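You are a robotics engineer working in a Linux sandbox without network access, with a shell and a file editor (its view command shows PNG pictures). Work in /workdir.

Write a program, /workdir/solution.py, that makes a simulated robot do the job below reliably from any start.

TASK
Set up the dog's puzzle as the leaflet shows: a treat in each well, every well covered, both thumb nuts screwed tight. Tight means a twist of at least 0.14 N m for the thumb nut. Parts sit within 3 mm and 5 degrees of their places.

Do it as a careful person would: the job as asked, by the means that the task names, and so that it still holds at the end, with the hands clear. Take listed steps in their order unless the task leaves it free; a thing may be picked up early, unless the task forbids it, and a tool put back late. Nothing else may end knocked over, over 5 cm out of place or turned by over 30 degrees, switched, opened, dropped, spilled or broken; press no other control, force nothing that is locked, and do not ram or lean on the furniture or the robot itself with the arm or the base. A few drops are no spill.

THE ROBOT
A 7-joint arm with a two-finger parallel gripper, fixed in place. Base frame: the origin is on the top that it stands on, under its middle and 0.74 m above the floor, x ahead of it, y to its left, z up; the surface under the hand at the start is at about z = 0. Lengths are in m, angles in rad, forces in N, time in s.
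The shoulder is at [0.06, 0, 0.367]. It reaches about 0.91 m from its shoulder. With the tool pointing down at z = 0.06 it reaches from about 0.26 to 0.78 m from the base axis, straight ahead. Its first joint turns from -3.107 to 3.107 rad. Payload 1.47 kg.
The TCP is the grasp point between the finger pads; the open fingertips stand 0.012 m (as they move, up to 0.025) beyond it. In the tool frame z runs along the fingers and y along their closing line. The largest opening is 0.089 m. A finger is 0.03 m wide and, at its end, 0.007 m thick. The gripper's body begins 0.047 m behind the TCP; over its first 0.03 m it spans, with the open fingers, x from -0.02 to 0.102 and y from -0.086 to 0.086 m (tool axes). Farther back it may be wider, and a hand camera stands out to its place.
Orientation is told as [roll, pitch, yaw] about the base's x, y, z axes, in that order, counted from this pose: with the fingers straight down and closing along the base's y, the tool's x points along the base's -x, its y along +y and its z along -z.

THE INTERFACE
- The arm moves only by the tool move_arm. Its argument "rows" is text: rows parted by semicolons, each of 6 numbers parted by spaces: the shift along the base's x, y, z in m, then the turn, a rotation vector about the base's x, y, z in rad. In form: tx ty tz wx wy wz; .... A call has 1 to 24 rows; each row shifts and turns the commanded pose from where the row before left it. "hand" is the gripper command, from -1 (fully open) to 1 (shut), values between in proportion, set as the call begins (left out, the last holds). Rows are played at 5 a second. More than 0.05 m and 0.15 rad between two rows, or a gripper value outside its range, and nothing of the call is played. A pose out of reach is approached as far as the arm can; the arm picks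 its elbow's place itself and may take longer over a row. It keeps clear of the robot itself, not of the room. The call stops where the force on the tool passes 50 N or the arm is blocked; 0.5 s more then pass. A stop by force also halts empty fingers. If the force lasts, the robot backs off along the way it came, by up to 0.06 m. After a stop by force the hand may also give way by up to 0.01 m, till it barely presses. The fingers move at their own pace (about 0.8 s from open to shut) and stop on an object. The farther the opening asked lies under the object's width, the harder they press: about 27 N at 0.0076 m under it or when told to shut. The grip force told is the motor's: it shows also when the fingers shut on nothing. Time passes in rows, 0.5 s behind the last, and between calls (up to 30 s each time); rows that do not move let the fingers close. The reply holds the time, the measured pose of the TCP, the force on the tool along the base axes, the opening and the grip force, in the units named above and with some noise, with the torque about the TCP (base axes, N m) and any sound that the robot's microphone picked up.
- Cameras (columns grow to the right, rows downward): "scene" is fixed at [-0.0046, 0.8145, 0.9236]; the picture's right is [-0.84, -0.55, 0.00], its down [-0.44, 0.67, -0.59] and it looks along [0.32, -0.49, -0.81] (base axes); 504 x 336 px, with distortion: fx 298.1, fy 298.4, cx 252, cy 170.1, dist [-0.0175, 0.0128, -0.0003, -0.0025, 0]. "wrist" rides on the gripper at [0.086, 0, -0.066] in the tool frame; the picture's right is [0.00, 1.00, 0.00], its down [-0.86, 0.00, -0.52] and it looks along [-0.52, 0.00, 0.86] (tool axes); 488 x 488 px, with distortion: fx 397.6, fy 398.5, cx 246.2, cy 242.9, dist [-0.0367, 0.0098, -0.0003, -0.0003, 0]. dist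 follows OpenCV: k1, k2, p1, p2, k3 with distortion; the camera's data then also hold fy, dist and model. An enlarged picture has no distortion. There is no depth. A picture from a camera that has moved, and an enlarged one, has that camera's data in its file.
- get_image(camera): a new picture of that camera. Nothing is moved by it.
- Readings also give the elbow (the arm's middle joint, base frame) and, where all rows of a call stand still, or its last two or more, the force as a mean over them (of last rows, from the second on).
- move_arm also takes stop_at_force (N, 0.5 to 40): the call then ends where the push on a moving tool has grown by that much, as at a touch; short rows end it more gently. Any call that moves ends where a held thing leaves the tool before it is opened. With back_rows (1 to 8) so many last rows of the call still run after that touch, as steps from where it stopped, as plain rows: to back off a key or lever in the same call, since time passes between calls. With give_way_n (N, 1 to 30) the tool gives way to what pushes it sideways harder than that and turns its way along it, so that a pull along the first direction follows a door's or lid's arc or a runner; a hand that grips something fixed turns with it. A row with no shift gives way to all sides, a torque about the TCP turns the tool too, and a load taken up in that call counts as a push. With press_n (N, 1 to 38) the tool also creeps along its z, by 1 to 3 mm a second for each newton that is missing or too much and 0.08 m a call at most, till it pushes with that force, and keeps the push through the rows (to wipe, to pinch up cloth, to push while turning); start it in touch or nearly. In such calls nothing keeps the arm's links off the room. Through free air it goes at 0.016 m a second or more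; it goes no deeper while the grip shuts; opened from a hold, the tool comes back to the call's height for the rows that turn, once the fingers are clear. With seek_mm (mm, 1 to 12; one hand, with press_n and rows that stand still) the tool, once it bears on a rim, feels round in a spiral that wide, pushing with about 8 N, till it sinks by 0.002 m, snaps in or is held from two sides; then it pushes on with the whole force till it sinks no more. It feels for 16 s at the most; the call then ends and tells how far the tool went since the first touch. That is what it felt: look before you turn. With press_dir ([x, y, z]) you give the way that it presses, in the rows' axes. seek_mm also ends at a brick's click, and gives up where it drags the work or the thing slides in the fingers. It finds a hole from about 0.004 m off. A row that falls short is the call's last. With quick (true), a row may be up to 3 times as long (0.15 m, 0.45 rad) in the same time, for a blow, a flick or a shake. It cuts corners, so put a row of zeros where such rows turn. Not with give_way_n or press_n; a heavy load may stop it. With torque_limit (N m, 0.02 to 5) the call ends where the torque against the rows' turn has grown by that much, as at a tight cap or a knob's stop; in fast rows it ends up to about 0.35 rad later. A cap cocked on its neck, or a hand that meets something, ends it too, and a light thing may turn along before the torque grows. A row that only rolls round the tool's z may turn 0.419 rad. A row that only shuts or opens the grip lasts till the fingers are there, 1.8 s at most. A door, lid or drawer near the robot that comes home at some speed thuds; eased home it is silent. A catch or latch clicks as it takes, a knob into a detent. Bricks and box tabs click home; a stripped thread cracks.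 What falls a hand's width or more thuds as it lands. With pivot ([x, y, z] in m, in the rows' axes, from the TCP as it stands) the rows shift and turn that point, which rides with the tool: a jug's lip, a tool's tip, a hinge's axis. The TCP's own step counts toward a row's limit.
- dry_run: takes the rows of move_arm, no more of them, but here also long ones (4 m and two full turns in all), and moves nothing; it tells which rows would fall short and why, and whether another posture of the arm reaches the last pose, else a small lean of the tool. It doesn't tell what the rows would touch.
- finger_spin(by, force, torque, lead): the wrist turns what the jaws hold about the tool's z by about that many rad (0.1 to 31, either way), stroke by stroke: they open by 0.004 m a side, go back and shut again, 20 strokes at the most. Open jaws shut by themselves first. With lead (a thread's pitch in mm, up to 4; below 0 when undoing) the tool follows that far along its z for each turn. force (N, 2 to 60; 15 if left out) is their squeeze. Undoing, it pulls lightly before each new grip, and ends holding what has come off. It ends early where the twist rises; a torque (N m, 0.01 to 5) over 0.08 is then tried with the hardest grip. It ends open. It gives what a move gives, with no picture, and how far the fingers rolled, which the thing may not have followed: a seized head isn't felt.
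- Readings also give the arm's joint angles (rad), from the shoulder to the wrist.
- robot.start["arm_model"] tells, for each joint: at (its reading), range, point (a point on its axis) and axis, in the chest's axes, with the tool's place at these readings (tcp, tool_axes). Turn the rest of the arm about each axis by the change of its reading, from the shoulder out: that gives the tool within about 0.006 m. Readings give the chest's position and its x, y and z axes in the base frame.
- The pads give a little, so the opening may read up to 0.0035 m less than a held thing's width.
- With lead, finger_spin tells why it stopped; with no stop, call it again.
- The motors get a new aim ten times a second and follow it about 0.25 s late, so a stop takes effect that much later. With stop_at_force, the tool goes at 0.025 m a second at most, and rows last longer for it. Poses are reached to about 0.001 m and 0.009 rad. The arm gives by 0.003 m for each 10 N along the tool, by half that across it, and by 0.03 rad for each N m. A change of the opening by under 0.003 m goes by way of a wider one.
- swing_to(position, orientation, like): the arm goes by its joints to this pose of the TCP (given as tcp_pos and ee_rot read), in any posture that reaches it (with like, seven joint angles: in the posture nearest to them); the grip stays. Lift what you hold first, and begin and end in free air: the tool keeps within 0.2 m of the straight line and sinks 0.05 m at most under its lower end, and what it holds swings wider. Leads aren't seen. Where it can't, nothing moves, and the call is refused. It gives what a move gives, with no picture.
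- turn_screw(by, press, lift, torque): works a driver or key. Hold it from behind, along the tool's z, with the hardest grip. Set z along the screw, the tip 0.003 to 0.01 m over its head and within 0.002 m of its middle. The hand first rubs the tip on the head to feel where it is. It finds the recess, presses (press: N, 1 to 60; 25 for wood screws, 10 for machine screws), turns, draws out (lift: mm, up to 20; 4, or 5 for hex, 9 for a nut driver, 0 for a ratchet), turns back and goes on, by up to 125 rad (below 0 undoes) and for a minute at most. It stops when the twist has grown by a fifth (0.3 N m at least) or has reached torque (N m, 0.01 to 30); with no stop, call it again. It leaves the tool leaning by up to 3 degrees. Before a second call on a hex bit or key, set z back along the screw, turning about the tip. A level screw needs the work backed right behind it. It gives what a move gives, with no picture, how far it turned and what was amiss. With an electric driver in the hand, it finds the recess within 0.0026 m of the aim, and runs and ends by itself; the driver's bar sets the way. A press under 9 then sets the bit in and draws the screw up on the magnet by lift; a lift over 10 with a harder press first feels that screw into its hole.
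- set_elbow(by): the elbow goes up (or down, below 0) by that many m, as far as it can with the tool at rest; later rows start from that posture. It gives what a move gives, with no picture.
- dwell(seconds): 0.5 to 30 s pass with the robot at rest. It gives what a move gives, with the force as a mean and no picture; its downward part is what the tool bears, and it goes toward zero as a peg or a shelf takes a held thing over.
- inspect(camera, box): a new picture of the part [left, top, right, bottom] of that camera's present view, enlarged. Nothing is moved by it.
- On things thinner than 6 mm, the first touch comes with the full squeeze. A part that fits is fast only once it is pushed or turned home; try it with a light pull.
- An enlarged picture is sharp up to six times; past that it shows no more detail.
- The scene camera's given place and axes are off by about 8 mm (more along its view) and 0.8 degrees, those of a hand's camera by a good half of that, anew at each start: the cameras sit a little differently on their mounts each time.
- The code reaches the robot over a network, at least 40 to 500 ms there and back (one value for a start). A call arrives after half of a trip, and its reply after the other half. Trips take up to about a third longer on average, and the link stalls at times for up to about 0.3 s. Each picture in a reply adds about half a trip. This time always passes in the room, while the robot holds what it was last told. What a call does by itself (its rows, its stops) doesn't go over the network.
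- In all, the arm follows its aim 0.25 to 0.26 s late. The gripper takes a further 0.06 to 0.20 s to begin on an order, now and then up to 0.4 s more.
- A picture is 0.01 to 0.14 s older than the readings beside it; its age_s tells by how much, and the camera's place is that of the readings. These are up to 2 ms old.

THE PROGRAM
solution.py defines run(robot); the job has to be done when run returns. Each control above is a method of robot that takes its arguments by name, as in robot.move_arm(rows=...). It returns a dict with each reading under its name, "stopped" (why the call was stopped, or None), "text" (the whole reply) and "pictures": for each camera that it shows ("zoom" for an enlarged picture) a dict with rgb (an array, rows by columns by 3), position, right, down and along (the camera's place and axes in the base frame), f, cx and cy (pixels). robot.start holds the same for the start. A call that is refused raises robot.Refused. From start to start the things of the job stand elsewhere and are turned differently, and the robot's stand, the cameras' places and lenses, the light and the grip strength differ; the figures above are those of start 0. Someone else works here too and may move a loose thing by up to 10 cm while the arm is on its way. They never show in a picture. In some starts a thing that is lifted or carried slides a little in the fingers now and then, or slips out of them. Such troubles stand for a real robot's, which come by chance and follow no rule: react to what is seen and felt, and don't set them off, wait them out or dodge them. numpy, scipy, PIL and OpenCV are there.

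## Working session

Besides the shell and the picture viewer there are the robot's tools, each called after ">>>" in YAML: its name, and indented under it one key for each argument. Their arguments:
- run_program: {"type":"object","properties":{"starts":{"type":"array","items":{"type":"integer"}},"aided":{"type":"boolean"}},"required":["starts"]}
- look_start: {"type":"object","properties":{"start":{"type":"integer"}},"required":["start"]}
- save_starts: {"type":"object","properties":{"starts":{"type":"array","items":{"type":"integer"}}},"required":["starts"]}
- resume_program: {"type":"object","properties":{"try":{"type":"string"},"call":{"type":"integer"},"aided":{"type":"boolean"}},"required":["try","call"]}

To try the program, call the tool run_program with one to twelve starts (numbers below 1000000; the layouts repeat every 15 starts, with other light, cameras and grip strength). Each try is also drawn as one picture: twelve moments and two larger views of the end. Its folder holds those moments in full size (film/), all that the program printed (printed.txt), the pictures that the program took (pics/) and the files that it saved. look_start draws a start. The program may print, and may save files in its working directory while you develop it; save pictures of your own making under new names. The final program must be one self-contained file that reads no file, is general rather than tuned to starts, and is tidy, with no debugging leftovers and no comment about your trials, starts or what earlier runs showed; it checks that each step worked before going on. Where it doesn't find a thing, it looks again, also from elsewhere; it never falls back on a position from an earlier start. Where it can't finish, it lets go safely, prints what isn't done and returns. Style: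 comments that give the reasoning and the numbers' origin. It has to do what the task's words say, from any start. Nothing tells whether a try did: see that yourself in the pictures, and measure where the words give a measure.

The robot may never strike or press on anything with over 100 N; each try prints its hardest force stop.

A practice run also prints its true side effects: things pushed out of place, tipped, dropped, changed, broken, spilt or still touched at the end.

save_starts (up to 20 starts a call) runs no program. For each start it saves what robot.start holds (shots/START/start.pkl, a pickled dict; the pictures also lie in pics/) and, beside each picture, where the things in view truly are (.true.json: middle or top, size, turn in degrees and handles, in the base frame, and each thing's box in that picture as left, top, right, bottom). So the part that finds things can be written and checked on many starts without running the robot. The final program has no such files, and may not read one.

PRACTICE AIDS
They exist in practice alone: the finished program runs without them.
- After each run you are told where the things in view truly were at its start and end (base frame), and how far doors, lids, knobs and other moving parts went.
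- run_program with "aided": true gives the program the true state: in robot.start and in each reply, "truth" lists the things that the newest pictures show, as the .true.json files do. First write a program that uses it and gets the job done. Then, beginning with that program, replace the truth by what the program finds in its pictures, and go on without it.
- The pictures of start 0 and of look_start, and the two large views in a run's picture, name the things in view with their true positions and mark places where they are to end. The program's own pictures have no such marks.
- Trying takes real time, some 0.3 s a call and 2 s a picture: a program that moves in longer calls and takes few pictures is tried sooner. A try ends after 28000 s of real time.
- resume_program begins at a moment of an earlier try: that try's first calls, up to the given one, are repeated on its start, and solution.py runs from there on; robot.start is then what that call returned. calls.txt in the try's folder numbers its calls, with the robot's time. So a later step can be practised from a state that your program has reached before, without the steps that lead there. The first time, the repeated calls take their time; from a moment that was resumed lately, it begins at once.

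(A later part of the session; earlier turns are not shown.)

```bash
cd /workdir && cat src/3_motion.py
```

```text
# ----------------------------------------------------------------------------------- motion
# The last joint is in the middle of its range when the camera is on the hand's far side, and at
# its end 3.05 rad from there. This "swivel" is kept within less, as the elbow shifts it a little.
MOST_SWIVEL = 2.7
# Upper arm and forearm add up to 0.649 m; some bend is kept.
MOST_STRETCH = 0.643
# Once the forearm has rolled by a quarter turn the wrist turns over, which takes 0.1 m off the reach.
MOST_ROLL = 1.5
# At this height of the TCP a carried part passes 0.02 m over the knobs on the board.
TRAVEL = 0.12


def to_polar(tool):
    """A tool pose as bearing, radius, height, swivel, lean and roll."""
    roll, lean, yaw = Rotation.from_matrix((tool @ DOWN)[:3, :3]).as_euler("xyz")
    place = tool[:3, 3]
    bearing = bearing_of(place)
    return np.array([bearing, radius_of(place), place[2], wrap(yaw - bearing - np.pi), lean, roll])


def from_polar(polar):
    bearing, radius, z, swivel, lean, roll = polar
    return tool_pose(around_shoulder(bearing, radius, z), bearing + np.pi + swivel, lean, roll)


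def swivel_of(tool):
    return to_polar(tool)[3]


def wrist_of(tool):
    """The wrist lies 0.247 m behind the TCP and 0.076 m to the side, towards the shoulder."""
    behind = backed(tool, 0.247)[:3, 3]
    inward = SHOULDER - behind
    inward -= tool[:3, 2] * (inward @ tool[:3, 2])
    return behind + 0.076 * inward / np.linalg.norm(inward)


def within_reach(tool):
    return np.linalg.norm(wrist_of(tool) - SHOULDER) < MOST_STRETCH


def box_points(solids, spacing):
    """Points over the faces of the solids' bounding boxes."""
    points = []
    for solid in solids:
        low, high = solid.min(axis=0), solid.max(axis=0)
        grid = cuboid(*[np.linspace(a, b, int(np.ceil((b - a) / spacing)) + 1) for a, b in zip(low, high)])
        points.append(grid[np.any(np.isclose(grid, low) | np.isclose(grid, high), axis=1)])
    return np.vstack(points)


def hand_points(gap, load=None):
    """The hand's surface in the tool's frame, with that of a thing that it holds."""
    points = [box_points(finger_solids(gap), 0.012), box_points(HAND_SOLIDS, 0.022)]
    if load:
        points += [moved(load.pose, solid) for solid in load.kind.solids]
    return np.vstack(points)


class Obstacles:
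    """Boxes to keep clear of, each with a margin of its own."""

    def __init__(self):
        self.boxes = []

    def add(self, solids, frame, margin):
        for solid in solids:
            low, high = solid.min(axis=0), solid.max(axis=0)
            self.boxes.append((inverse(frame @ pose((low + high) / 2)), (high - low) / 2, margin))

    def distance(self, points, radii=0.0):
        """The least room between balls at these points and the boxes, up to 0.05 m."""
        middle = points.mean(axis=0)
        extent = np.linalg.norm(points - middle, axis=1).max() + np.max(radii)
        least = 0.05
        for to_box, half, margin in self.boxes:
            if np.linalg.norm(np.maximum(np.abs(moved(to_box, middle)) - half, 0)) < extent + 0.07:
                beyond = np.abs(moved(to_box, points)) - half
                gaps = np.linalg.norm(np.maximum(beyond, 0), axis=1) + np.minimum(beyond.max(axis=1), 0)
                least = min(least, (gaps - radii).min() - margin)
        return least

    def hide(self, eye, points):
        """Which of the points lie in or behind a box, as seen from the eye."""
        hidden = np.zeros(len(points), bool)
        for to_box, half, margin in self.boxes:
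            start = moved(to_box, eye)
            ways = moved(to_box, points) - start + 1e-12
            shares = np.array([(side * (half + margin) - start) / ways for side in (-1, 1)])
            hidden |= shares.min(axis=0).max(axis=1) < np.minimum(shares.max(axis=0).min(axis=1), 1)
        return hidden

    def clearance(self, tool, hand):
        """The room left round the hand, the wrist and the forearm's lower end."""
        wrist = wrist_of(tool)
        forearm = SHOULDER + (0, 0, 0.1) - wrist  # the elbow is above the shoulder
        balls = [backed(tool, back)[:3, 3] for back in (0.16, 0.20, 0.24, 0.27)]
        balls += [wrist, wrist + 0.25 * forearm * (radius_of(wrist) > 0.3)]
        return min(self.distance(moved(tool, hand)), self.distance(np.array(balls), 0.052))


def eased(start, end, length, turn):
    """Steps from start to end that begin and end gently and keep within a row's limits."""
    count = int(np.ceil(1.5 * max(length / 0.045, turn / 0.135))) + 1
    shares = np.arange(1, count + 1) / count
    return [start + (end - start) * share for share in shares ** 2 * (3 - 2 * shares)]


def polar_path(corners):
    """Tool poses along legs that are straight in polar terms, so that they go round the robot."""
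    path = []
    for start, end in zip(corners, corners[1:]):
        change = np.abs(end - start)
        length = np.linalg.norm([change[0] * max(start[1], end[1]), change[1], change[2]])
        turn = np.linalg.norm([end[0] + end[3] - start[0] - start[3], change[4], change[5]])
        if length > 1e-4 or turn > 1e-3:
            path += [from_polar(polar) for polar in eased(start, end, length, turn)]
    return path


def straight_path(start, end, step):
    """Tool poses on the straight line, at most step apart."""
    shift, turn = end[:3, 3] - start[:3, 3], turn_between(start, end)
    count = int(max(1, np.ceil(np.linalg.norm(shift) / step), np.ceil(np.linalg.norm(turn) / 0.1)))
    return [shifted(start, np.r_[shift, turn] * (index + 1) / count) for index in range(count)]


def as_rows(start, path):
    rows = [np.r_[end[:3, 3] - begin[:3, 3], turn_between(begin, end)]
            for begin, end in zip([start] + path, path)]
    return "; ".join(" ".join(f"{number:.6f}" for number in row) for row in rows)


def hand_command(gap):
    return float(np.clip(1 - 2 * gap / FULL_GAP, -1, 1))


class Linkage:
    """The arm's joints, from the model that the robot tells."""

    def __init__(self, start):
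        model = start["arm_model"]
        chest = pose(start["chest position"])
        chest[:3, :3] = np.transpose(start["chest axes"])
        self.rest = np.array(model["at"])
        self.points = moved(chest, model["point"])
        self.axes = np.array(model["axis"]) @ chest[:3, :3].T
        self.tool = reading_pose(start)

    def at(self, angles):
        """The tool's pose at these angles, and how each joint then shifts and turns it."""
        frame, points, axes = np.eye(4), [], []
        turns = Rotation.from_rotvec(self.axes * (angles - self.rest)[:, None]).as_matrix()
        for point, axis, turn in zip(self.points, self.axes, turns):
            points.append(moved(frame, point))
            axes.append(frame[:3, :3] @ axis)
            frame = frame @ np.r_[np.c_[turn, point - turn @ point], [[0, 0, 0, 1]]]
        tool = frame @ self.tool
        return tool, np.c_[np.cross(axes, tool[:3, 3] - points), axes].T

    def along(self, angles, path):
        """The angles along a path: the robot always moves its joints by the least that it can."""
        angles = np.array(angles)
        for goal in path:
            for tool in straight_path(self.at(angles)[0], goal, 0.012):
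                reached, slopes = self.at(angles)
                error = np.r_[tool[:3, 3] - reached[:3, 3], turn_between(reached, tool)]
                angles = angles + slopes.T @ np.linalg.solve(slopes @ slopes.T + 1e-4 * np.eye(6), error)
            yield angles


class Arm:
    """Moves the arm to absolute poses.

    Rows count from the commanded pose, which the robot does not tell. The joints go in steps
    of 0.1 degrees, so the measured pose scatters round it by half a millimetre. It is therefore
    followed here by adding up the rows, and drawn to the running mean of the readings.
    """

    def __init__(self, robot):
        self.robot = robot
        self.linkage = Linkage(robot.start)
        self.upright = None  # the reply after the elbow was last raised
        self.choosy = True   # whether ways on which the wrist would turn over are refused
        self.take(robot.start)

    def take(self, reply):
        """Starts afresh from a reading, after a call that chose its own way."""
        self.reply = reply
        self.aim = self.tool
        self.readings = 1
        return reply

    @property
    def tool(self):
        return reading_pose(self.reply)

    @property
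    def gap(self):
        return self.reply["finger_gap"]

    @property
    def turned_over(self):
        return abs(self.reply["joint angles"][4]) > MOST_ROLL

    @property
    def polar(self):
        """The commanded pose; near the last joint's ends its reading tells the swivel's side."""
        polar = to_polar(self.aim)
        if abs(polar[3]) > 2.0 and polar[3] * self.reply["joint angles"][6] > 0:
            polar[3] -= 2 * np.pi * np.sign(polar[3])
        return polar

    def follow(self, path, **options):
        """Plays a path; gives the reason if it was cut short."""
        for first in range(0, len(path), 24):
            part = path[first:first + 24]
            self.reply = self.robot.move_arm(rows=as_rows(self.aim, part), **options)
            options.pop("hand", None)
            stopped = self.reply["stopped"]
            error = np.r_[self.tool[:3, 3] - part[-1][:3, 3], turn_between(part[-1], self.tool)]
            slack = 0.004 + 0.01 * np.ptp([tool[:3, 3] for tool in path], axis=0).sum()  # long moves settle late
            if stopped and "as far along as the tool got" in stopped:
                self.aim = nearest_on([self.aim] + part, self.tool[:3, 3])
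            elif stopped or np.linalg.norm(error[:3]) > slack or np.linalg.norm(error[3:]) > 0.03:
                self.take(self.reply)
                stopped = stopped or "the arm fell short"
            else:
                self.readings = min(self.readings + 1, 6)
                self.aim = shifted(part[-1], error / self.readings)
            if stopped:
                return stopped
        return None

    def line(self, goal, step=0.02, **options):
        return self.follow(straight_path(self.aim, goal, step), **options)

    def touch(self, goal, force=3.0, step=0.001):
        """Creeps towards the goal; tells whether something was met on the way."""
        stopped = self.line(goal, step, stop_at_force=force)
        if stopped and "as much as was asked" not in stopped:
            raise Setback(stopped)
        return bool(stopped)

    def grip(self, gap):
        """Sets the fingers' opening; at zero they take hold with their full force."""
        self.reply = self.robot.move_arm(rows="0 0 0 0 0 0", hand=hand_command(gap))

    def reaches(self, path):
        """Asks the robot, which knows its own body and its joints' ends."""
        picked = np.unique(np.linspace(0, len(path) - 1, 24).round().astype(int))
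        reply = self.robot.dry_run(rows=as_rows(self.aim, [path[index] for index in picked]))
        return "fall short" not in reply["text"]

    def can_follow(self, path):
        """Whether a path can be played with the wrist staying the right way up."""
        postures = self.linkage.along(self.reply["joint angles"], path)
        if self.choosy and not self.turned_over and any(abs(angles[4]) > MOST_ROLL for angles in postures):
            note("veto", to_polar(path[-1]))
            return False
        return self.reaches(path)

    def raise_elbow(self):
        """Turning the hand makes the elbow wander sideways; this brings it back to the top."""
        angles = self.reply["joint angles"]
        if self.reply is not self.upright and max(abs(angles[2]), abs(angles[4])) > 0.6:
            self.reply = self.upright = self.robot.set_elbow(by=0.3)
            note("elbow", np.array(angles) / 1000, np.array(self.reply["joint angles"]) / 1000, self.tool[:3, 3] - self.aim[:3, 3], self.reply["stopped"])

    def unwind(self, obstacles, hand):
        """Gives the arm an upright posture again, high over the table where the hand may swing."""
        bearing, _, _, swivel, lean, _ = self.polar
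        for turn, tilt, radius in itertools.product((0, 1, -1), (0, lean), (0.38, 0.52)):
            high = from_polar([bearing, radius, 0.44, np.clip(swivel + turn, -3, 3), tilt, 0])
            path = next(self.routes(high, obstacles, hand), None)
            if path and self.reaches(path):
                self.follow(path)
                break
        if self.tool[2, 3] > 0.38:  # a swing may sink by 0.05 m, and the leaflet is 0.27 m high
            yaw = bearing + np.pi + np.clip(swivel, -1, 1)
            with contextlib.suppress(self.robot.Refused):  # it may find a way the next time
                self.take(self.robot.swing_to(position=around_shoulder(bearing, 0.38, 0.44).tolist(),
                                              orientation=[0, 0, wrap(yaw)], like=[bearing, 0, 0, 1.7, 0, 1.4, 0]))
        note("unwound", np.array(self.reply["joint angles"]) / 1000, self.tool[:3, 3], self.reply["stopped"])

    def routes(self, goal, obstacles, hand):
        """The clear ways to a pose, the lowest and most direct first."""
        start, end = self.polar, to_polar(goal)
        # A way may be as tight as its ends are, but no tighter.
        least = min(0.004, obstacles.clearance(self.aim, hand), obstacles.clearance(goal, hand)) - 0.001
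        # Only a short way may stay low: something may have been put in it unseen.
        ways = [[start, end]] if apart(self.aim, goal) < 0.03 else []
        for height, radius in itertools.product((TRAVEL, 0.15, 0.19, 0.25, 0.36), (None, 0.6, 0.4)):
            ups = [start.copy(), end.copy()]
            for corner in ups:
                corner[2] = max(corner[2], height)
            if radius is None:
                ways.append([start, *ups, end])
                continue
            # Turn where there is room: drawn in from the leaflet, or out from the stand.
            for corner in ups:
                corner[1] = np.clip(corner[1], 0.33, radius)
            ways.append([start, *ups, end])
            ways.append([start, np.r_[start[:2], ups[0][2], start[3:]], *ups,
                         np.r_[end[:2], ups[1][2], end[3:]], end])
        for corners in ways:
            path = polar_path(corners) or [goal]
            if all(within_reach(tool) and obstacles.clearance(tool, hand) >= least for tool in path):
                yield path

    def travel(self, goal, obstacles, hand, then=(), gap=None):
        """Goes to a pose if the poses to follow can be reached from it; tells whether it did."""
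        self.raise_elbow()
        if abs(self.reply["joint angles"][4]) > MOST_ROLL - 0.3 and self.reply["grasp_force"] < 5:
            self.unwind(obstacles, hand)  # but nothing is carried that high
        for path in itertools.islice(self.routes(goal, obstacles, hand), 4):
            if self.can_follow(path + list(then)):
                # Two rows at rest let the arm settle before a picture is taken.
                options = {} if gap is None else {"hand": hand_command(gap)}
                stopped = self.follow(path + [goal] * 2, **options)
                if stopped:
                    raise Setback(stopped)
                return True
        return False


def nearest_on(path, place):
    """The pose on a path that is nearest to a place."""
    fine = [tool for start, end in zip(path, path[1:]) for tool in straight_path(start, end, 0.0001)]
    return min([path[0]] + fine, key=lambda tool: np.linalg.norm(tool[:3, 3] - place))
```

```bash
cd /workdir && cat src/4_scene.py
```

```text
# ------------------------------------------------------------------------------------ scene
TABLE_SOLID = cuboid((-2, 2), (-2, 2), (-1, 0))


def aimed(target, distance, swivel, lean):
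    """The tool pose in which the camera looks at a point from that far."""
    tool = tool_pose((0, 0, 0), bearing_of(target) + np.pi + swivel, lean)
    tool[:3, 3] = target - tool[:3, :3] @ (CAMERA_PLACE + distance * CAMERA_AXIS)
    return tool


def guided(slot):
    """The pose in its guide that is nearest to where a slot's part is thought to lie."""
    x, y, z = slot.lying[:3, 3]
    if slot.kind is COVER:
        eye = moved(slot.pose, (COVER_ARM, 0, 0))
        return pose(eye, np.arctan2(eye[1] - y, eye[0] - x)) @ pose((-COVER_ARM, 0, 0))
    return {SLIDER: pose((x, CHANNEL_Y, DECK)), BLOCK: slot.pose,
            NUT: pose((*slot.pose[:2, 3], z))}.get(slot.kind, slot.lying)


class Scene:
    """What is known of the table, kept up to date by looking."""

    def __init__(self, robot, arm):
        self.robot, self.arm = robot, arm
        self.camera = Camera(robot.start)
        self.slots = leaflet_steps()
        self.leaflet = self.board = None
        self.loose = []     # the parts that lie on the table
        self.held = None    # the part in the hand, posed in the tool's frame
        self.taken = None   # that pose as it was when the fingers closed
        self.overview = []  # the views of the last survey

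    def picture(self):
        reply = self.robot.get_image(camera="wrist")
        return View(reply["pictures"]["wrist"], self.camera, self.arm.tool, self.arm.gap)

    def fixtures(self):
        """The robot's stand, the leaflet and the wall."""
        obstacles = Obstacles()
        obstacles.add(STAND_SOLIDS, np.eye(4), 0.004)
        if self.leaflet is not None:
            # The survey places the leaflet to about a centimetre.
            obstacles.add([np.vstack(LEAFLET_TILES)], self.leaflet @ LEAFLET_SHEET, 0.012)
            obstacles.add(LEAFLET_BACKING, self.leaflet, 0.004)
        return obstacles

    def obstacles(self, skip=None):
        obstacles = self.fixtures()
        obstacles.add([TABLE_SOLID], np.eye(4), -0.004)
        if self.board is not None:
            obstacles.add(BOARD_SOLIDS, self.board, -0.002)
        for slot in self.slots:
            if slot.lying is not None and slot is not skip:
                obstacles.add(slot.kind.solids, self.board @ slot.lying, 0.0)
        for thing in self.loose:
            if thing is not skip:
                obstacles.add(thing.kind.solids, thing.pose, 0.003)
        return obstacles

    def hand(self, gap=None):
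        return hand_points(self.arm.gap if gap is None else gap, self.held)

    def foreground(self, view):
        """The pixels of the hand, its load, the stand and the leaflet with its drawn parts."""
        mask = view.fingers() | view.paint(STAND_SOLIDS[:1], grow=3)
        if self.leaflet is not None:
            mask |= view.paint(LEAFLET_TILES, self.leaflet @ LEAFLET_SHEET, 6)
        if self.held:
            mask |= view.paint(self.held.kind.solids, view.tool @ self.held.pose, 8)
        return mask

    def off_table(self, view):
        """The pixels in which nothing can be seen lying on the table."""
        mask = self.foreground(view)
        if self.board is not None:
            mask |= view.paint(BOARD_SOLIDS, self.board, 4) | self.on_board(view, self.board)
        return mask

    def on_board(self, view, board, skip=None):
        """The pixels of the parts that have been fitted; the treats lie below the rims."""
        mask = np.zeros(view.shape, bool)
        for slot in self.slots:
            if slot.lying is not None and slot is not skip and slot.kind is not TREAT:
                mask |= view.paint(slot.kind.solids, board @ slot.lying, 3)
        return mask

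    def look_at(self, target, distance=0.26, swivel=None, lean=0.35):
        """A view of a point, as nearly from that side and at that lean as there is room for."""
        obstacles, fixtures, hand = self.obstacles(), self.fixtures(), self.hand()
        wanted = np.clip(self.arm.polar[3], -1.5, 1.5) if swivel is None else swivel
        choices = itertools.product(wanted + np.arange(-2, 2.1, 0.5), lean + np.arange(-0.6, 0.61, 0.2))
        for turn, tilt in sorted(choices, key=lambda c: abs(c[0] - wanted) + 3 * abs(c[1] - lean)):
            tool = aimed(target, distance, turn, tilt)
            sight_line = np.linspace(moved(tool, CAMERA_PLACE), target, 14)[:-2]
            if (abs(swivel_of(tool)) < MOST_SWIVEL and within_reach(tool)
                    and obstacles.clearance(tool, hand) > 0.02 and fixtures.distance(sight_line) > 0.012
                    and self.arm.travel(tool, obstacles, hand)):
                return self.picture()
        raise Setback("there is no place to look from")

    def survey(self, again=0):
        """Looks over the table from high up; each repeat does so from other places."""
        arm = self.arm
        if self.leaflet is None:
            # Nothing is known yet: rise, and draw in over the stand, before turning the hand.
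            start = arm.polar
            above = start + (0, 0, 0.06, 0, 0, 0)
            drawn_in = np.r_[start[0], 0.4, 0.46, start[3:]]
            arm.follow(polar_path([start, above, drawn_in, np.r_[drawn_in[:3], 0, 0, 0]]))
        # From 0.5 m up five views overlap and show the half circle that the arm reaches.
        radius, z, lean = ((0.39, 0.5, 0.58), (0.36, 0.42, 0.25), (0.42, 0.42, 0.8))[again % 3]
        bearings = np.linspace(-1.5, 1.5, 5) if again == 0 else np.linspace(-1.8, 1.8, 8)
        views = []
        for bearing in bearings[::-1] if arm.polar[0] > 0 else bearings:
            if arm.travel(from_polar([bearing, radius, z, 0, lean, 0]), self.obstacles(), self.hand()):
                views.append(self.picture())
        if not views:
            raise Setback("there is no place to look from")
        self.overview = views
        if self.leaflet is None:
            self.camera.balance(views)
            leaflet, score = find_leaflet(views)
            note("leaflet", leaflet, score)
            if score < 0.9:  # a strip of table before nothing at all scores 0.5
                raise Setback("the leaflet was not found")
            self.leaflet = leaflet

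    def board_sight(self, view, board):
        return Sight(view, self.foreground(view) | self.on_board(view, board))

    def find_board(self, views):
        """Finds the board anew, as the largest patch of wood in these views."""
        found = [(board_patch(view, self.foreground(view)), view) for view in views]
        found = [(patch, view) for patch, view in found if patch is not None]
        if not found:
            raise Setback("the board was not found")
        patch, view = max(found, key=lambda pair: pair[0].sum())
        for _ in range(3):
            view = self.look_at(view.on_level(centroid(patch), DECK)[0], 0.44, 0.0, STRAIGHT_DOWN)
            patch = board_patch(view, self.foreground(view))
            if patch is None:
                break
            fits = [fit_pose([self.board_sight(view, guess)], guess, [0.02, 0.02, 0.006, 0.01, 0.01, 0.1],
                             (0.012, 0.008, 0.005, 0.003, 0.002))
                    for guess in board_guesses(view, patch)]
            board, fit = min(fits, key=lambda pair: pair[1].misfit)
            note("board", board, [f[1] for f in fits])
            if fit.share > 0.6:
                self.board = pose((*board[:2, 3], 0), yaw_of(board))
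                return view
        raise Setback("the board was not found")

    def calibrate(self, first):
        """Finds how the camera sits on the hand, from views of the board from several sides."""
        middle = moved(self.board, (0, 0, DECK))
        views = [first] + [self.look_at(middle, distance, swivel, lean) for distance, swivel, lean in (
            (0.30, -1.8, 0.3), (0.20, -0.9, 0.0), (0.26, 0.0, 0.3), (0.20, 0.9, 0.1), (0.26, 1.8, 0.5))]
        sights = [self.board_sight(view, self.board) for view in views]
        # The mount is told to be off by about 5 mm and half a degree. The table is level.
        spread = np.r_[[0.005] * 3, [0.01] * 3, flat(0.01, 0.03, 0.001)]
        guess, mount = self.board, self.camera.mount
        fit = refine(sights, lambda values, view: inverse(view.tool @ mount @ twist(values[:6]))
                     @ shifted(guess, values[6:]), spread, (0.012, 0.008, 0.005, 0.003, 0.0015, 0.001))
        note("calibration", fit)
        if fit.share < 0.6:
            raise Setback("the views of the board do not agree")
        self.camera.mount = mount @ twist(fit.values[:6])
        self.board = shifted(guess, fit.values[6:])

    def explore(self):
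        """Finds the leaflet, the board, the camera's true place and the parts."""
        for again in range(3):
            try:
                self.survey(again)
                self.calibrate(self.find_board(self.overview))
                self.leaflet = max((self.leaflet, 0.9), find_leaflet(self.overview), key=lambda pair: pair[1])[0]
                for view in self.overview:
                    self.notice(view)
                return
            except Setback as setback:
                note("setback", str(setback))
                reason = setback
        raise Stuck(reason)

    def track_board(self, view):
        """Refines the board's pose in a view; tells whether it is still about where it was."""
        sights = [self.board_sight(view, self.board)]
        fits = [fit_pose(sights, self.board, flat(0.003, 0.015), (0.003, 0.0015, 0.001))]
        if fits[0][1].share < 0.9:  # it stands loose, and a few newtons shove it
            fits.append(fit_pose(sights, self.board, flat(0.01, 0.05), (0.008, 0.005, 0.003, 0.0015, 0.001)))
        board, fit = min(fits, key=lambda pair: pair[1].misfit)
        note("track", board, fit)
        if fit.share < 0.65:
            return False
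        self.board = board
        return True

    def follow_board(self, distance=0.44):
        """A view of the board from above; the board is found anew if it has been moved."""
        view = self.look_at(moved(self.board, (0, 0, DECK)), distance, 0.0, STRAIGHT_DOWN)
        if not self.track_board(view):
            view = self.find_board([view])
            self.track_board(view)
        return view

    def notice(self, view):
        """Brings the list of loose parts up to date with a view; gives those that it shows."""
        hidden = self.off_table(view)
        shown = []
        for thing in spot_parts(view, hidden):
            known = [old for old in self.loose
                     if old.kind is thing.kind and apart(old.pose, thing.pose) < 0.025]
            if not known:
                self.loose.append(thing)
            elif thing.match > min(known[0].match, 0.6):
                known[0].pose, known[0].match = thing.pose, thing.match
            shown.append(known[0] if known else thing)
        # Glare can hide a part's colour, so it is only dropped where something else shows instead.
        known = np.any([view.table] + [view.paint(thing.kind.solids, thing.pose, 2) for thing in shown], axis=0)
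        for thing in list(self.loose):
            place = view.paint(thing.kind.solids, thing.pose) & ~hidden
            if thing not in shown and place.sum() > 100 and known[place].mean() > 0.75:
                self.loose.remove(thing)
        return shown

    def missing(self, kind):
        """How many more parts of a kind are needed than are known."""
        return (sum(slot.kind is kind and slot.lying is None for slot in self.slots)
                - sum(thing.kind is kind and thing.match > 0 for thing in self.loose))

    def search(self, kind):
        """Looks over the whole table for missing parts of a kind."""
        for again in range(1, 4):
            if self.missing(kind) > 0:
                self.survey(again)
                for view in self.overview:
                    self.notice(view)
                for view in self.overview:
                    for patch in self.strays(view, kind)[0][:max(0, self.missing(kind))]:
                        self.loose.append(Thing(kind, pose(crossing([view], [patch])), fallen=True))

    def strays(self, view, kind):
        """The patches of a kind's colour that are no known part's, and the pixels that may hide more."""
        own = view.coloured(kind.hue, kind.saturation) & ~view.coloured(WOOD_HUE, 0)
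        hidden = self.foreground(view)
        known = [(thing.kind, thing.pose) for thing in self.loose if thing.match > 0]
        known += [(slot.kind, self.board @ slot.lying) for slot in self.slots if slot.lying is not None
                  and not (slot.kind is TREAT and kind is not TREAT)]
        for other, frame in known:
            alike = other.hue[0] < kind.hue[1] - 5 and kind.hue[0] < other.hue[1] - 5
            hidden |= view.paint(other.solids, frame, 4) & (alike | ~grown(own, 3))
        own &= view.table_top() & ~hidden
        found = []
        for patch in patches(own, 25):
            size = view.paint(kind.solids, pose(crossing([view], [patch]))).sum()
            if 0.2 * size < patch.sum() < 2 * size:
                found.append(patch)
        return found, hidden

    def blockers(self, skip=None):
        """What may stand between the camera and a part on the board."""
        blockers = Obstacles()
        blockers.add(RAIL_SOLIDS, self.board, 0.0003)
        for slot in self.slots:
            if slot.lying is not None and slot is not skip:
                blockers.add(slot.kind.solids, self.board @ slot.lying, 0.0003)
        return blockers

    def examine_fallen(self, thing):
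        """Finds how a fallen part lies, from three sides; gives the last view."""
        kind, place = thing.kind, thing.pose[:3, 3]
        thing.match = 0.0
        sights, masks = [], []
        for distance, swivel, lean in ((0.38, None, 0.5), (0.22, -1.6, 0.1), (0.22, 0, 0.1), (0.22, 1.6, 0.1)):
            view = self.look_at(place, distance, swivel, lean)
            found, hidden = self.strays(view, kind)
            if found:
                masks.append(min(found, key=lambda patch: np.linalg.norm(crossing([view], [patch]) - place)))
                sights.append(PartSight(view, hidden, kind, self.blockers()))
                place = crossing([sight.view for sight in sights], masks)
        if len(sights) > 1:
            thing.pose, thing.match = tumbled_pose(sights, masks, self.obstacles(thing))
        note("fallen", kind.name, thing.pose, float(thing.match), len(sights))
        if thing.match < 0.4:
            self.loose.remove(thing)
            raise Setback(f"the {kind.name} was not found where it fell")
        return view

    def fell_into_well(self, thing):
        """Whether a fallen part is a treat below the rim of an empty well, which it then fills."""
        lying = inverse(self.board) @ thing.pose
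        for slot in self.slots:
            if (thing.kind is slot.kind is TREAT and slot.lying is None and apart(lying, slot.pose) < WELL_RADIUS
                    and moved(lying, TREAT.corners)[:, 2].max() < DECK + 0.0005):
                slot.lying, slot.done = lying, True
                self.loose.remove(thing)
                return True
        return False

    def measure(self, thing, views, last=False):
        """Refines the pose of a part on the table; tells whether it fits these views."""
        kind = thing.kind
        sights = [PartSight(view, self.off_table(view), kind) for view in views]
        spread = flat(0.01, 0.3 if kind.symmetry else FIXED)
        # What has no table showing round it lies on the tray.
        view = views[0]
        rim = view.paint(kind.solids, thing.pose, 9) & ~view.paint(kind.solids, thing.pose, 4)
        rim &= ~self.off_table(view)
        thing.pose[2, 3] = TRAY_FLOOR if view.table[rim].sum() < 0.3 * rim.sum() else 0.0
        note("rim", float(view.table[rim].mean()))
        # A slider is only 2 mm longer than wide, too little for the rough pose to tell.
        guesses = [thing.pose @ pose(yaw=turn) for turn in (0, np.pi / 2)[:1 + (kind is SLIDER)]]
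        fits = [fit_pose(sights, guess, spread, (0.004, 0.002, 0.001, 0.001)) for guess in guesses]
        found, fit = min(fits, key=lambda pair: pair[1].misfit)
        note("measure", kind.name, found, [f[1] for f in fits])
        if fit.share < 0.5 or (last and fit_pose(sights[-1:], found, [FIXED] * 6, [0.001])[1].share < 0.4):
            return False
        thing.pose = found
        return True

    def examine(self, thing):
        """A close view of a loose part, or of one of its kind near its place, and that part."""
        side = (None, 1.2, -1.2)[thing.tries % 3]
        thing.tries += 1
        if thing.fallen:
            return thing, self.examine_fallen(thing)
        for _ in range(3):
            place = moved(thing.pose, (0, 0, 0.01))
            view = self.look_at(place, swivel=side)
            shown = [other for other in self.notice(view) if other.kind is thing.kind]
            if thing in self.loose and thing.match > 0:  # glare may hide its colour
                shown.append(thing)
            nearest = min(shown, key=lambda other: apart(other.pose, pose(place)), default=None)
            if nearest is None:
                break
            thing = nearest
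            if apart(thing.pose, pose(place)) < 0.04:
                fits = self.measure(thing, [view])
                if fits and (thing.kind is not NUT or hole_votes([view], thing.pose) >= 0):
                    return thing, view
                thing.fallen = fits or thing.tries > 1
                break
        thing.match *= thing.fallen
        raise Setback(f"the {thing.kind.name} was not found as it had been")

    def measure_held(self, view):
        """Refines the held part's pose in the hand; tells whether it shows there."""
        held = self.held
        sights = [PartSight(view, view.fingers(4), held.kind)]
        to_camera = inverse(self.camera.mount)
        turn = 0.1 if held.kind.symmetry else FIXED
        # One view hardly tells a shift across the fingers from one along them. But a part is
        # taken to within a millimetre; after that it slides along them or swings between them.
        slid = [0.0007, 0.0005, 0.004, 0.005, 0.02, turn / 2]
        swung = [0.004, 0.002, 0.006, 0.15, 0.15, 1.5 * turn]
        pads = pose((0, 0, tip_reach(view.gap) - 0.007))
        guesses = [(self.taken, slid, 0.0), (raised(self.taken, 0.007), slid, 0.1)]
        guesses += [(pads @ pose(lean=swing) @ inverse(pads) @ self.taken, swung, 0.2)
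                    for swing in (0, 0.25, -0.25, 0.5, -0.5)]
        best = 0.45
        for guess, spread, handicap in guesses:
            if 0.95 - handicap > best:
                fit = refine(sights, lambda values, _: to_camera @ shifted(guess, values),
                             spread, (0.008, 0.005, 0.0025, 0.001, 0.0006)[spread is slid:])
                if fit.share - handicap > best:
                    best, held.pose = fit.share - handicap, shifted(guess, fit.values)
                    note("held", held.kind.name, held.pose, fit, self.taken)
        return best > 0.45

    def measure_fitted(self, slot, view):
        """Refines where a slot's part lies on the board; tells whether it shows there."""
        kind, hidden = slot.kind, self.foreground(view)
        if kind is TREAT:
            hidden |= ~view.paint([disc(WELL_RADIUS - 0.001, DECK, *slot.pose[:2, 3])], self.board)
        # What guides a part leaves it about a millimetre of play; a cover swings about its eye.
        spread = {TREAT: flat(0.01, 0.2), SLIDER: [0.01, *flat(0.0006, 0.015)[1:]], BLOCK: flat(0.0006, 0.015),
                  COVER: flat(0.0005, 0.2), NUT: flat(0.0005, FIXED, 0.005)}[kind]
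        pivot = pose((COVER_ARM * (kind is COVER), 0, 0))
        guess = guided(slot) @ pivot

        def lying(values):
            return shifted(guess, values) @ inverse(pivot)

        to_camera = inverse(view.pose) @ self.board
        fit = refine([PartSight(view, hidden, kind, self.blockers(slot))],
                     lambda values, _: to_camera @ lying(values),
                     spread, (0.006, 0.003, 0.001, 0.001)[kind is BLOCK:])
        place = view.paint(kind.solids, self.board @ lying(fit.values)) & ~hidden
        own = view.coloured(kind.hue, kind.saturation)[place]
        note("fitted", slot.name, inverse(slot.pose) @ lying(fit.values), fit, own.sum() / max(1, len(own)))
        if fit.share < 0.5 or own.sum() < 0.15 * len(own):
            return False
        slot.lying = lying(fit.values)
        return True
```

```bash
cd /workdir && sed -n 1,330p src/5_job.py
```

```text
# -------------------------------------------------------------------------------------- job
def grip_pose(kind, yaw, tip, lean=0.0):
    """The tool's pose in a part's frame, with the fingers' lowest corners at the height tip."""
    tool = tool_pose((0, 0, 0), yaw, lean)
    reach = tip_reach(kind.width(tool))
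    corner = moved(tool, (-np.sign(lean) * FINGER_HALF, 0, reach))
    # Leaning pads cover more of the handle when it lies nearer to their lowest corner.
    anchor = moved(tool, (-1.2 * FINGER_HALF * np.clip(lean, -0.5, 0.5), 0, reach))
    tool[:3, 3] = -anchor[0], -anchor[1], tip - corner[2]
    return tool


def setting_lean(kind, grip):
    """The tool's lean for setting down a part held by this grip, and the tilt that the part then keeps.

    Beyond these leans the camera, or the box on the hand's other side, would meet the table.
    """
    up = grip[2, :3]
    if abs(up[1]) > 0.7:
        return 0.0, np.pi / 2
    wanted = wrap(np.arctan2(up[0], -up[2]) - 0.15, np.pi if kind is TREAT else 2 * np.pi) + 0.15
    lean = np.clip(wanted, -0.6, 0.9)
    return lean, abs(wanted - lean)


def righting_grips(thing):
    """The costs and poses of the grips on a fallen part; those that can stand it upright cost least."""
    kind = thing.kind
    middle = (0, 0, np.vstack(kind.base or kind.handle)[:, 2].max() / 2)
    closings = [pose(middle, yaw) for yaw in np.linspace(0, 2 * np.pi, 24 if kind.round else 4, endpoint=False)]
    if kind is TREAT:  # it can also be taken by its flat faces
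        closings += [pose(middle, roll=side * np.pi / 2) for side in (-1, 1)]
    for closing, lean in itertools.product(closings, 0.15 * np.arange(-20, 22)):
        grip = closing @ tool_pose((0, 0, 0), 0, lean)
        tool = thing.pose @ grip
        slant, roll = tilt_of(tool @ DOWN), abs(tool[2, 1])
        if slant > 0.9 or roll > 0.5 or kind.width(grip) > FULL_GAP - 0.02:
            continue
        last_lean, tilt = setting_lean(kind, grip)
        # A shallower grip leaves more room under the fingertips.
        for short in (0, 0.004, 0.009, 0.014)[:2 if kind.base else 4]:
            if tilt_of(grip @ DOWN) < FROM_BELOW:
                choice = grip_pose(kind, yaw_of(closing), kind.handle_foot + 0.003 + short, lean)
            else:
                choice = backed(grip, tip_reach(kind.width(grip)) - 0.006 + short)
            if bite(kind, choice) > 0.004:
                yield abs(last_lean) + 3 * tilt + 0.3 * slant + 3 * roll + 150 * short, choice


def bite(kind, grip):
    """How far the widest places of a part reach in between the pads, on the worse side."""
    corners = moved(inverse(grip), kind.taken_by(grip))
    depths = np.minimum(tip_reach(kind.width(grip)) - corners[:, 2], FINGER_HALF + 0.006 - np.abs(corners[:, 0]))
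    return min(depths[across > across.max() - 0.0007].max() for across in (corners[:, 1], -corners[:, 1]))


def lowest_tip(tool, gap):
    return moved(tool, np.vstack(finger_solids(gap)))[:, 2].min()


def stand_off(tool):
    """Where the hand waits before a grip, with the fingertips well over the handle."""
    return raised(backed(tool, 0.03), 0.015)


def usable(tool):
    return within_reach(tool) and abs(swivel_of(tool)) < MOST_SWIVEL


def cramped(tool):
    """The arm meets its own column once the back of the hand is within 0.2 m of its axis."""
    return radius_of(backed(tool, 0.247)[:3, 3]) < 0.225


def variants(kind, target):
    """The poses in which a part is equally right at its place."""
    step = kind.symmetry or np.pi / 6
    return [target @ pose(yaw=turn) for turn in np.arange(0, 2 * np.pi - 0.01, step)]


def way_in(slot):
    """The pose, in the board's frame, at which the hand lets go of a slot's part."""
    if slot.kind is TREAT:  # the fingers do not fit into a well, so they stop just over its rim
        return raised(slot.pose, DECK + 0.0015 - TREAT.tip - WELL_FLOOR)
    if slot.kind is SLIDER:  # it only goes in where the channel has no lips
        return pose((0, CHANNEL_Y, DECK))
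    return slot.pose


def in_place(slot):
    """Whether a part lies at its slot, with a third of the task's 3 mm and 5 degrees to spare."""
    if slot.kind in (TREAT, BLOCK):  # their well or their gap holds them
        return True
    if slot.kind is NUT:
        return slot.lying[2, 3] < STUD_SHOULDER + 0.003
    turn = wrap(yaw_of(slot.lying) - yaw_of(slot.pose), slot.kind.symmetry)
    return apart(slot.lying, slot.pose) < 0.002 and abs(turn) < np.radians(3.3)


def cluttered(view, thing, tool, gap):
    """The share of the ground under the fingertips that is not bare table, such as the tray."""
    across = (-gap / 2 - 0.009, -gap / 2, gap / 2, gap / 2 + 0.009)
    tips = moved(tool, cuboid(np.linspace(-0.017, 0.017, 5), across, [tip_reach(gap)]))
    bare = view.table | view.paint(thing.kind.solids, thing.pose, 3)
    return 1 - view.read(bare, view.project(tips * (1, 1, 0)), True).mean()


FINGER_ROOM = 0.016  # the fingers open by this much more than the handle is wide
NUT_GAP = 0.030 + FINGER_ROOM
TIGHT = 0.2  # N m: the task's 0.14, and twice the noise of the torque's reading


class Job:
    def __init__(self, robot):
        self.robot = robot
        self.arm = Arm(robot)
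        self.scene = Scene(robot, self.arm)

    # Choosing grips

    def room(self, tool, hand, obstacles):
        """The room round the hand at a grip and on its way there; below zero if unusable."""
        if not (usable(tool) and usable(stand_off(tool))):
            return -1.0
        return min(obstacles.clearance(tool, hand), obstacles.clearance(stand_off(tool), hand))

    def placings(self, kind, grip, slot):
        """The costs and poses, in the board's frame, of the ways to fit a part held by this grip."""
        scene = self.scene
        obstacles = scene.obstacles()
        hand = hand_points(kind.width(grip) + FINGER_ROOM)
        choices = []
        for target in variants(kind, way_in(slot)):
            tool = scene.board @ target @ grip
            room = self.room(tool, hand, obstacles)
            if room > 0:
                choices.append((swivel_of(tool) ** 2 + 100 * max(0, 0.01 - room), target))
        return sorted(choices, key=lambda choice: choice[0])

    def grips(self, thing, slot, view):
        """The grips for a part, best first, each with whether it can be fitted in that grip.

        A part too far off or too near the stand for an upright grip is taken at a lean, to be
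        set down at a better place.
        """
        kind, obstacles = thing.kind, self.scene.obstacles(thing)
        quarter = np.arange(4) * np.pi / 2
        around = np.arange(24) * np.pi / 12

        def ranked(choices):
            ranks = []
            for cost, grip in choices:
                tool, gap = thing.pose @ grip, kind.width(grip) + FINGER_ROOM
                room = self.room(tool, hand_points(gap), obstacles)
                if room > 0.0025 * thing.fallen and not cramped(tool):
                    cost += 0.3 * swivel_of(tool) ** 2 + 200 * max(0, 0.01 - room)
                    ranks.append((cost + (0 if thing.fallen else 4 * cluttered(view, thing, tool, gap)), grip))
            return sorted(ranks, key=lambda rank: rank[0])

        if thing.fallen:
            yield from ((grip, False) for _, grip in ranked(righting_grips(thing))[:20])
            return
        yaws = around if kind.round else quarter[::2]
        if kind is COVER:
            yaws = np.pi + np.linspace(-1.2, 1.2, 9)  # so that the camera sees its eye in the hand
        ranks = []
        for cost, grip in ranked([(0, grip_pose(kind, yaw, kind.tip)) for yaw in yaws]):
            ranks += [(cost + 0.3 * more, grip) for more, _ in self.placings(kind, grip, slot)[:1]]
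        for _, grip in sorted(ranks, key=lambda rank: rank[0])[:3]:
            yield grip, True
        for lean in (0, 0.15, 0.3, 0.45, 0.6, 0.75, 0.9):
            choices = [(0, grip_pose(kind, yaw, max(kind.handle_foot + 0.003, kind.tip - lean / 100), side * lean))
                       for yaw in (around if kind.round else quarter) for side in {np.sign(lean), -np.sign(lean)}]
            for _, grip in ranked(choices)[:3]:
                yield grip, False

    # Taking and setting down

    def pick(self, thing, slot, view):
        """Takes a part up; tells whether the grip is one to fit it in."""
        arm, scene, kind = self.arm, self.scene, thing.kind
        obstacles = scene.obstacles()
        for grip, final in self.grips(thing, slot, view):
            tool, gap = thing.pose @ grip, kind.width(grip) + FINGER_ROOM
            if (not any(np.allclose(grip, failed) for failed in thing.failed)
                    and arm.travel(stand_off(tool), obstacles, scene.hand(gap), [tool, stand_off(tool)], gap)):
                break
        else:
            thing.failed = ()
            if thing.fallen:
                self.nudge(thing)
            raise Setback(f"the {kind.name} cannot be reached")
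        note("grip", kind.name, grip, final)
        if not thing.fallen and not scene.measure(thing, [view, scene.picture()], last=True):
            raise Setback(f"the {kind.name} has been moved")
        tool = thing.pose @ grip
        thing.failed += (grip,)
        if kind is TREAT and not thing.fallen and cluttered(view, thing, tool, gap) > 0.1:
            tool = raised(tool, max(0, TRAY_RIM + 0.0015 - lowest_tip(tool, gap)))
        arm.line(stand_off(tool))
        if arm.touch(tool, step=0.003):
            # The tray's rim may stop a finger a little early, which leaves grip enough.
            short = np.linalg.norm(arm.aim[:3, 3] - tool[:3, 3])
            arm.line(backed(arm.aim, 0.002))
            if short > 0.004:
                arm.line(stand_off(tool))
                raise Setback(f"the fingers met something over the {kind.name}")
        arm.grip(0)
        note("closed", arm.gap, kind.width(grip), arm.reply["grasp_force"], arm.reply["wrist_force"])
        # The pads give by up to 3.5 mm.
        if not -0.006 < arm.gap - kind.width(grip) < 0.003:
            self.let_go(gap)
            raise Setback(f"the fingers missed the {kind.name}")
        scene.loose.remove(thing)
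        scene.held = Thing(kind, inverse(arm.tool) @ thing.pose)
        scene.held.pose[1, 3] = inverse(grip)[1, 3]  # the closing fingers centre it
        scene.taken = scene.held.pose
        self.carry(arm.line(stand_off(tool), 0.012))
        return final and not arm.turned_over

    def nudge(self, thing):
        """Lightly presses on a fallen part's highest place and draws that along, so that it lies otherwise."""
        arm, scene = self.arm, self.scene
        corners = moved(thing.pose, thing.kind.corners)
        top = corners[corners[:, 2] > corners[:, 2].max() - 0.002].mean(axis=0)
        wells = moved(scene.board, [(x, y, 0) for x, y in WELLS])
        way = (min(wells, key=lambda well: np.linalg.norm(well - top)) - top)[:2]
        if thing.tries > 3 or np.linalg.norm(way) > 0.04:  # else it is drawn towards the well's middle
            way = disc(1, 0, corners=5)[2 * thing.tries % 5, :2]
        way = np.r_[0.015 * way / np.linalg.norm(way), -0.006]
        obstacles, hand = scene.obstacles(), hand_points(0)
        for swivel in (0, 0.8, -0.8, 1.6, -1.6):
            tool = from_polar([bearing_of(top), radius_of(top), top[2] + tip_reach(0) - 0.006, swivel, 0, 0])
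            if arm.travel(stand_off(tool), obstacles, hand, [tool], 0.0):
                arm.touch(tool, 2.0, 0.002)
                arm.touch(pose(way) @ arm.aim, 3.0, 0.002)
                arm.line(stand_off(arm.aim))
                arm.grip(0.04)
                return

    def carry(self, stopped):
        if stopped or self.dropped():
            raise Setback(stopped or "the part has slipped out of the fingers")

    def dropped(self):
        return self.scene.held is not None and self.arm.gap < 0.006  # no handle is that thin

    def let_go(self, gap=None):
        """Opens the fingers and draws the hand back."""
        arm = self.arm
        arm.grip(min(FULL_GAP, arm.gap + FINGER_ROOM) if gap is None else gap)
        self.scene.held = None
        arm.line(stand_off(arm.aim), 0.012)

    def free_places(self):
        """Bare places on the table that the upright hand reaches with ease, the roomiest first."""
        scene = self.scene
        places = np.array([around_shoulder(bearing, radius, 0) for radius in np.arange(0.3, 0.63, 0.02)
                           for bearing in np.arange(-1.8, 1.8, 0.02 / radius)])
        obstacles = scene.obstacles()
        choices = []
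        for place in places:
            for radius in (0.10, 0.08, 0.06, 0.045):
                ring = np.vstack([disc(share * radius, 0, *place[:2], 12) for share in (0.3, 0.65, 1)])
                if (np.any([view.read(view.table, view.project(ring)) for view in scene.overview], axis=0).all()
                        and obstacles.distance(ring + (0, 0, 0.02)) > 0.01):
                    choices.append((apart(pose(place), scene.board) - 6 * radius, radius, place))
                    break
        return [(radius, place) for _, radius, place in sorted(choices, key=lambda choice: choice[0])]

    def set_down(self):
        """Puts the held part on a bare place, from where it can be taken afresh."""
        arm, scene = self.arm, self.scene
        held, obstacles = scene.held, scene.obstacles()
        lean, tilt = setting_lean(held.kind, inverse(held.pose))
        rest = tool_pose((0, 0, 0), 0, lean) @ held.pose
        corners = moved(rest, held.kind.corners)
        middle = np.r_[(corners.min(axis=0) + corners.max(axis=0))[:2] / 2, corners[:, 2].min()]
        extent = np.linalg.norm((corners - middle)[:, :2], axis=1).max()
        opened = hand_points(arm.gap + FINGER_ROOM)
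        # A hand that leans far outward turns its wrist over, so such a one leans sideways.
        swivel = 1.7 if lean > 0.65 else 0.0

        def grounded(tool):
            lowest = min(moved(tool @ held.pose, held.kind.corners)[:, 2].min(), moved(tool, opened)[:, 2].min())
            return raised(tool, -lowest)

        for radius, place in self.free_places():
            if radius < extent + 0.015 + 0.02 * (tilt > 0.4):
                continue
            targets = [pose(place, yaw) @ pose(-middle) @ rest for yaw in np.arange(12) * np.pi / 6]
            if held.kind is COVER and not swivel:  # with its eye away from the robot, as it will be taken
                targets = [target for target in targets if np.cos(yaw_of(target) - bearing_of(place)) > -0.3]
            tool = grounded(min((target @ inverse(held.pose) for target in targets),
                                key=lambda tool: abs(abs(swivel_of(tool)) - swivel)))
            if (self.room(tool, opened, obstacles) > 0.002
                    and arm.travel(raised(tool, 0.05), obstacles, scene.hand(), [tool])):
                break
        else:
            raise Setback("there is no bare place to set a part down")
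        scene.measure_held(scene.picture())
        tool = grounded(tool)
        self.carry(arm.line(raised(tool, 0.025)))
        arm.touch(raised(tool, -0.004), step=0.002)
        lying = tool @ held.pose
        thing = Thing(held.kind, pose((*lying[:2, 3], 0), yaw_of(lying)))
        if tilt > 0.4:  # from less than that, each part falls back on its foot
            thing.pose, thing.fallen = lying, True
        scene.loose.append(thing)
        self.let_go()
        return thing

    def fetch(self, slot):
        """Ends with a part for this slot in the hand, in a grip to fit it in."""
        scene = self.scene
        scene.search(slot.kind)
        things = [thing for thing in scene.loose if thing.kind is slot.kind]
        if not things:
            raise Stuck(f"no {slot.kind.name} was found")
        # What has fallen may lie in the way of the others.
        thing = min(things, key=lambda thing: (
            not thing.fallen, thing.tries // 2 + apart(thing.pose, scene.board) - thing.match))
        for _ in range(5):
            thing, view = scene.examine(thing)
            if thing.fallen and scene.fell_into_well(thing):
                raise Setback("the treat has fallen into a well")
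            if self.pick(thing, slot, view):
                return
```

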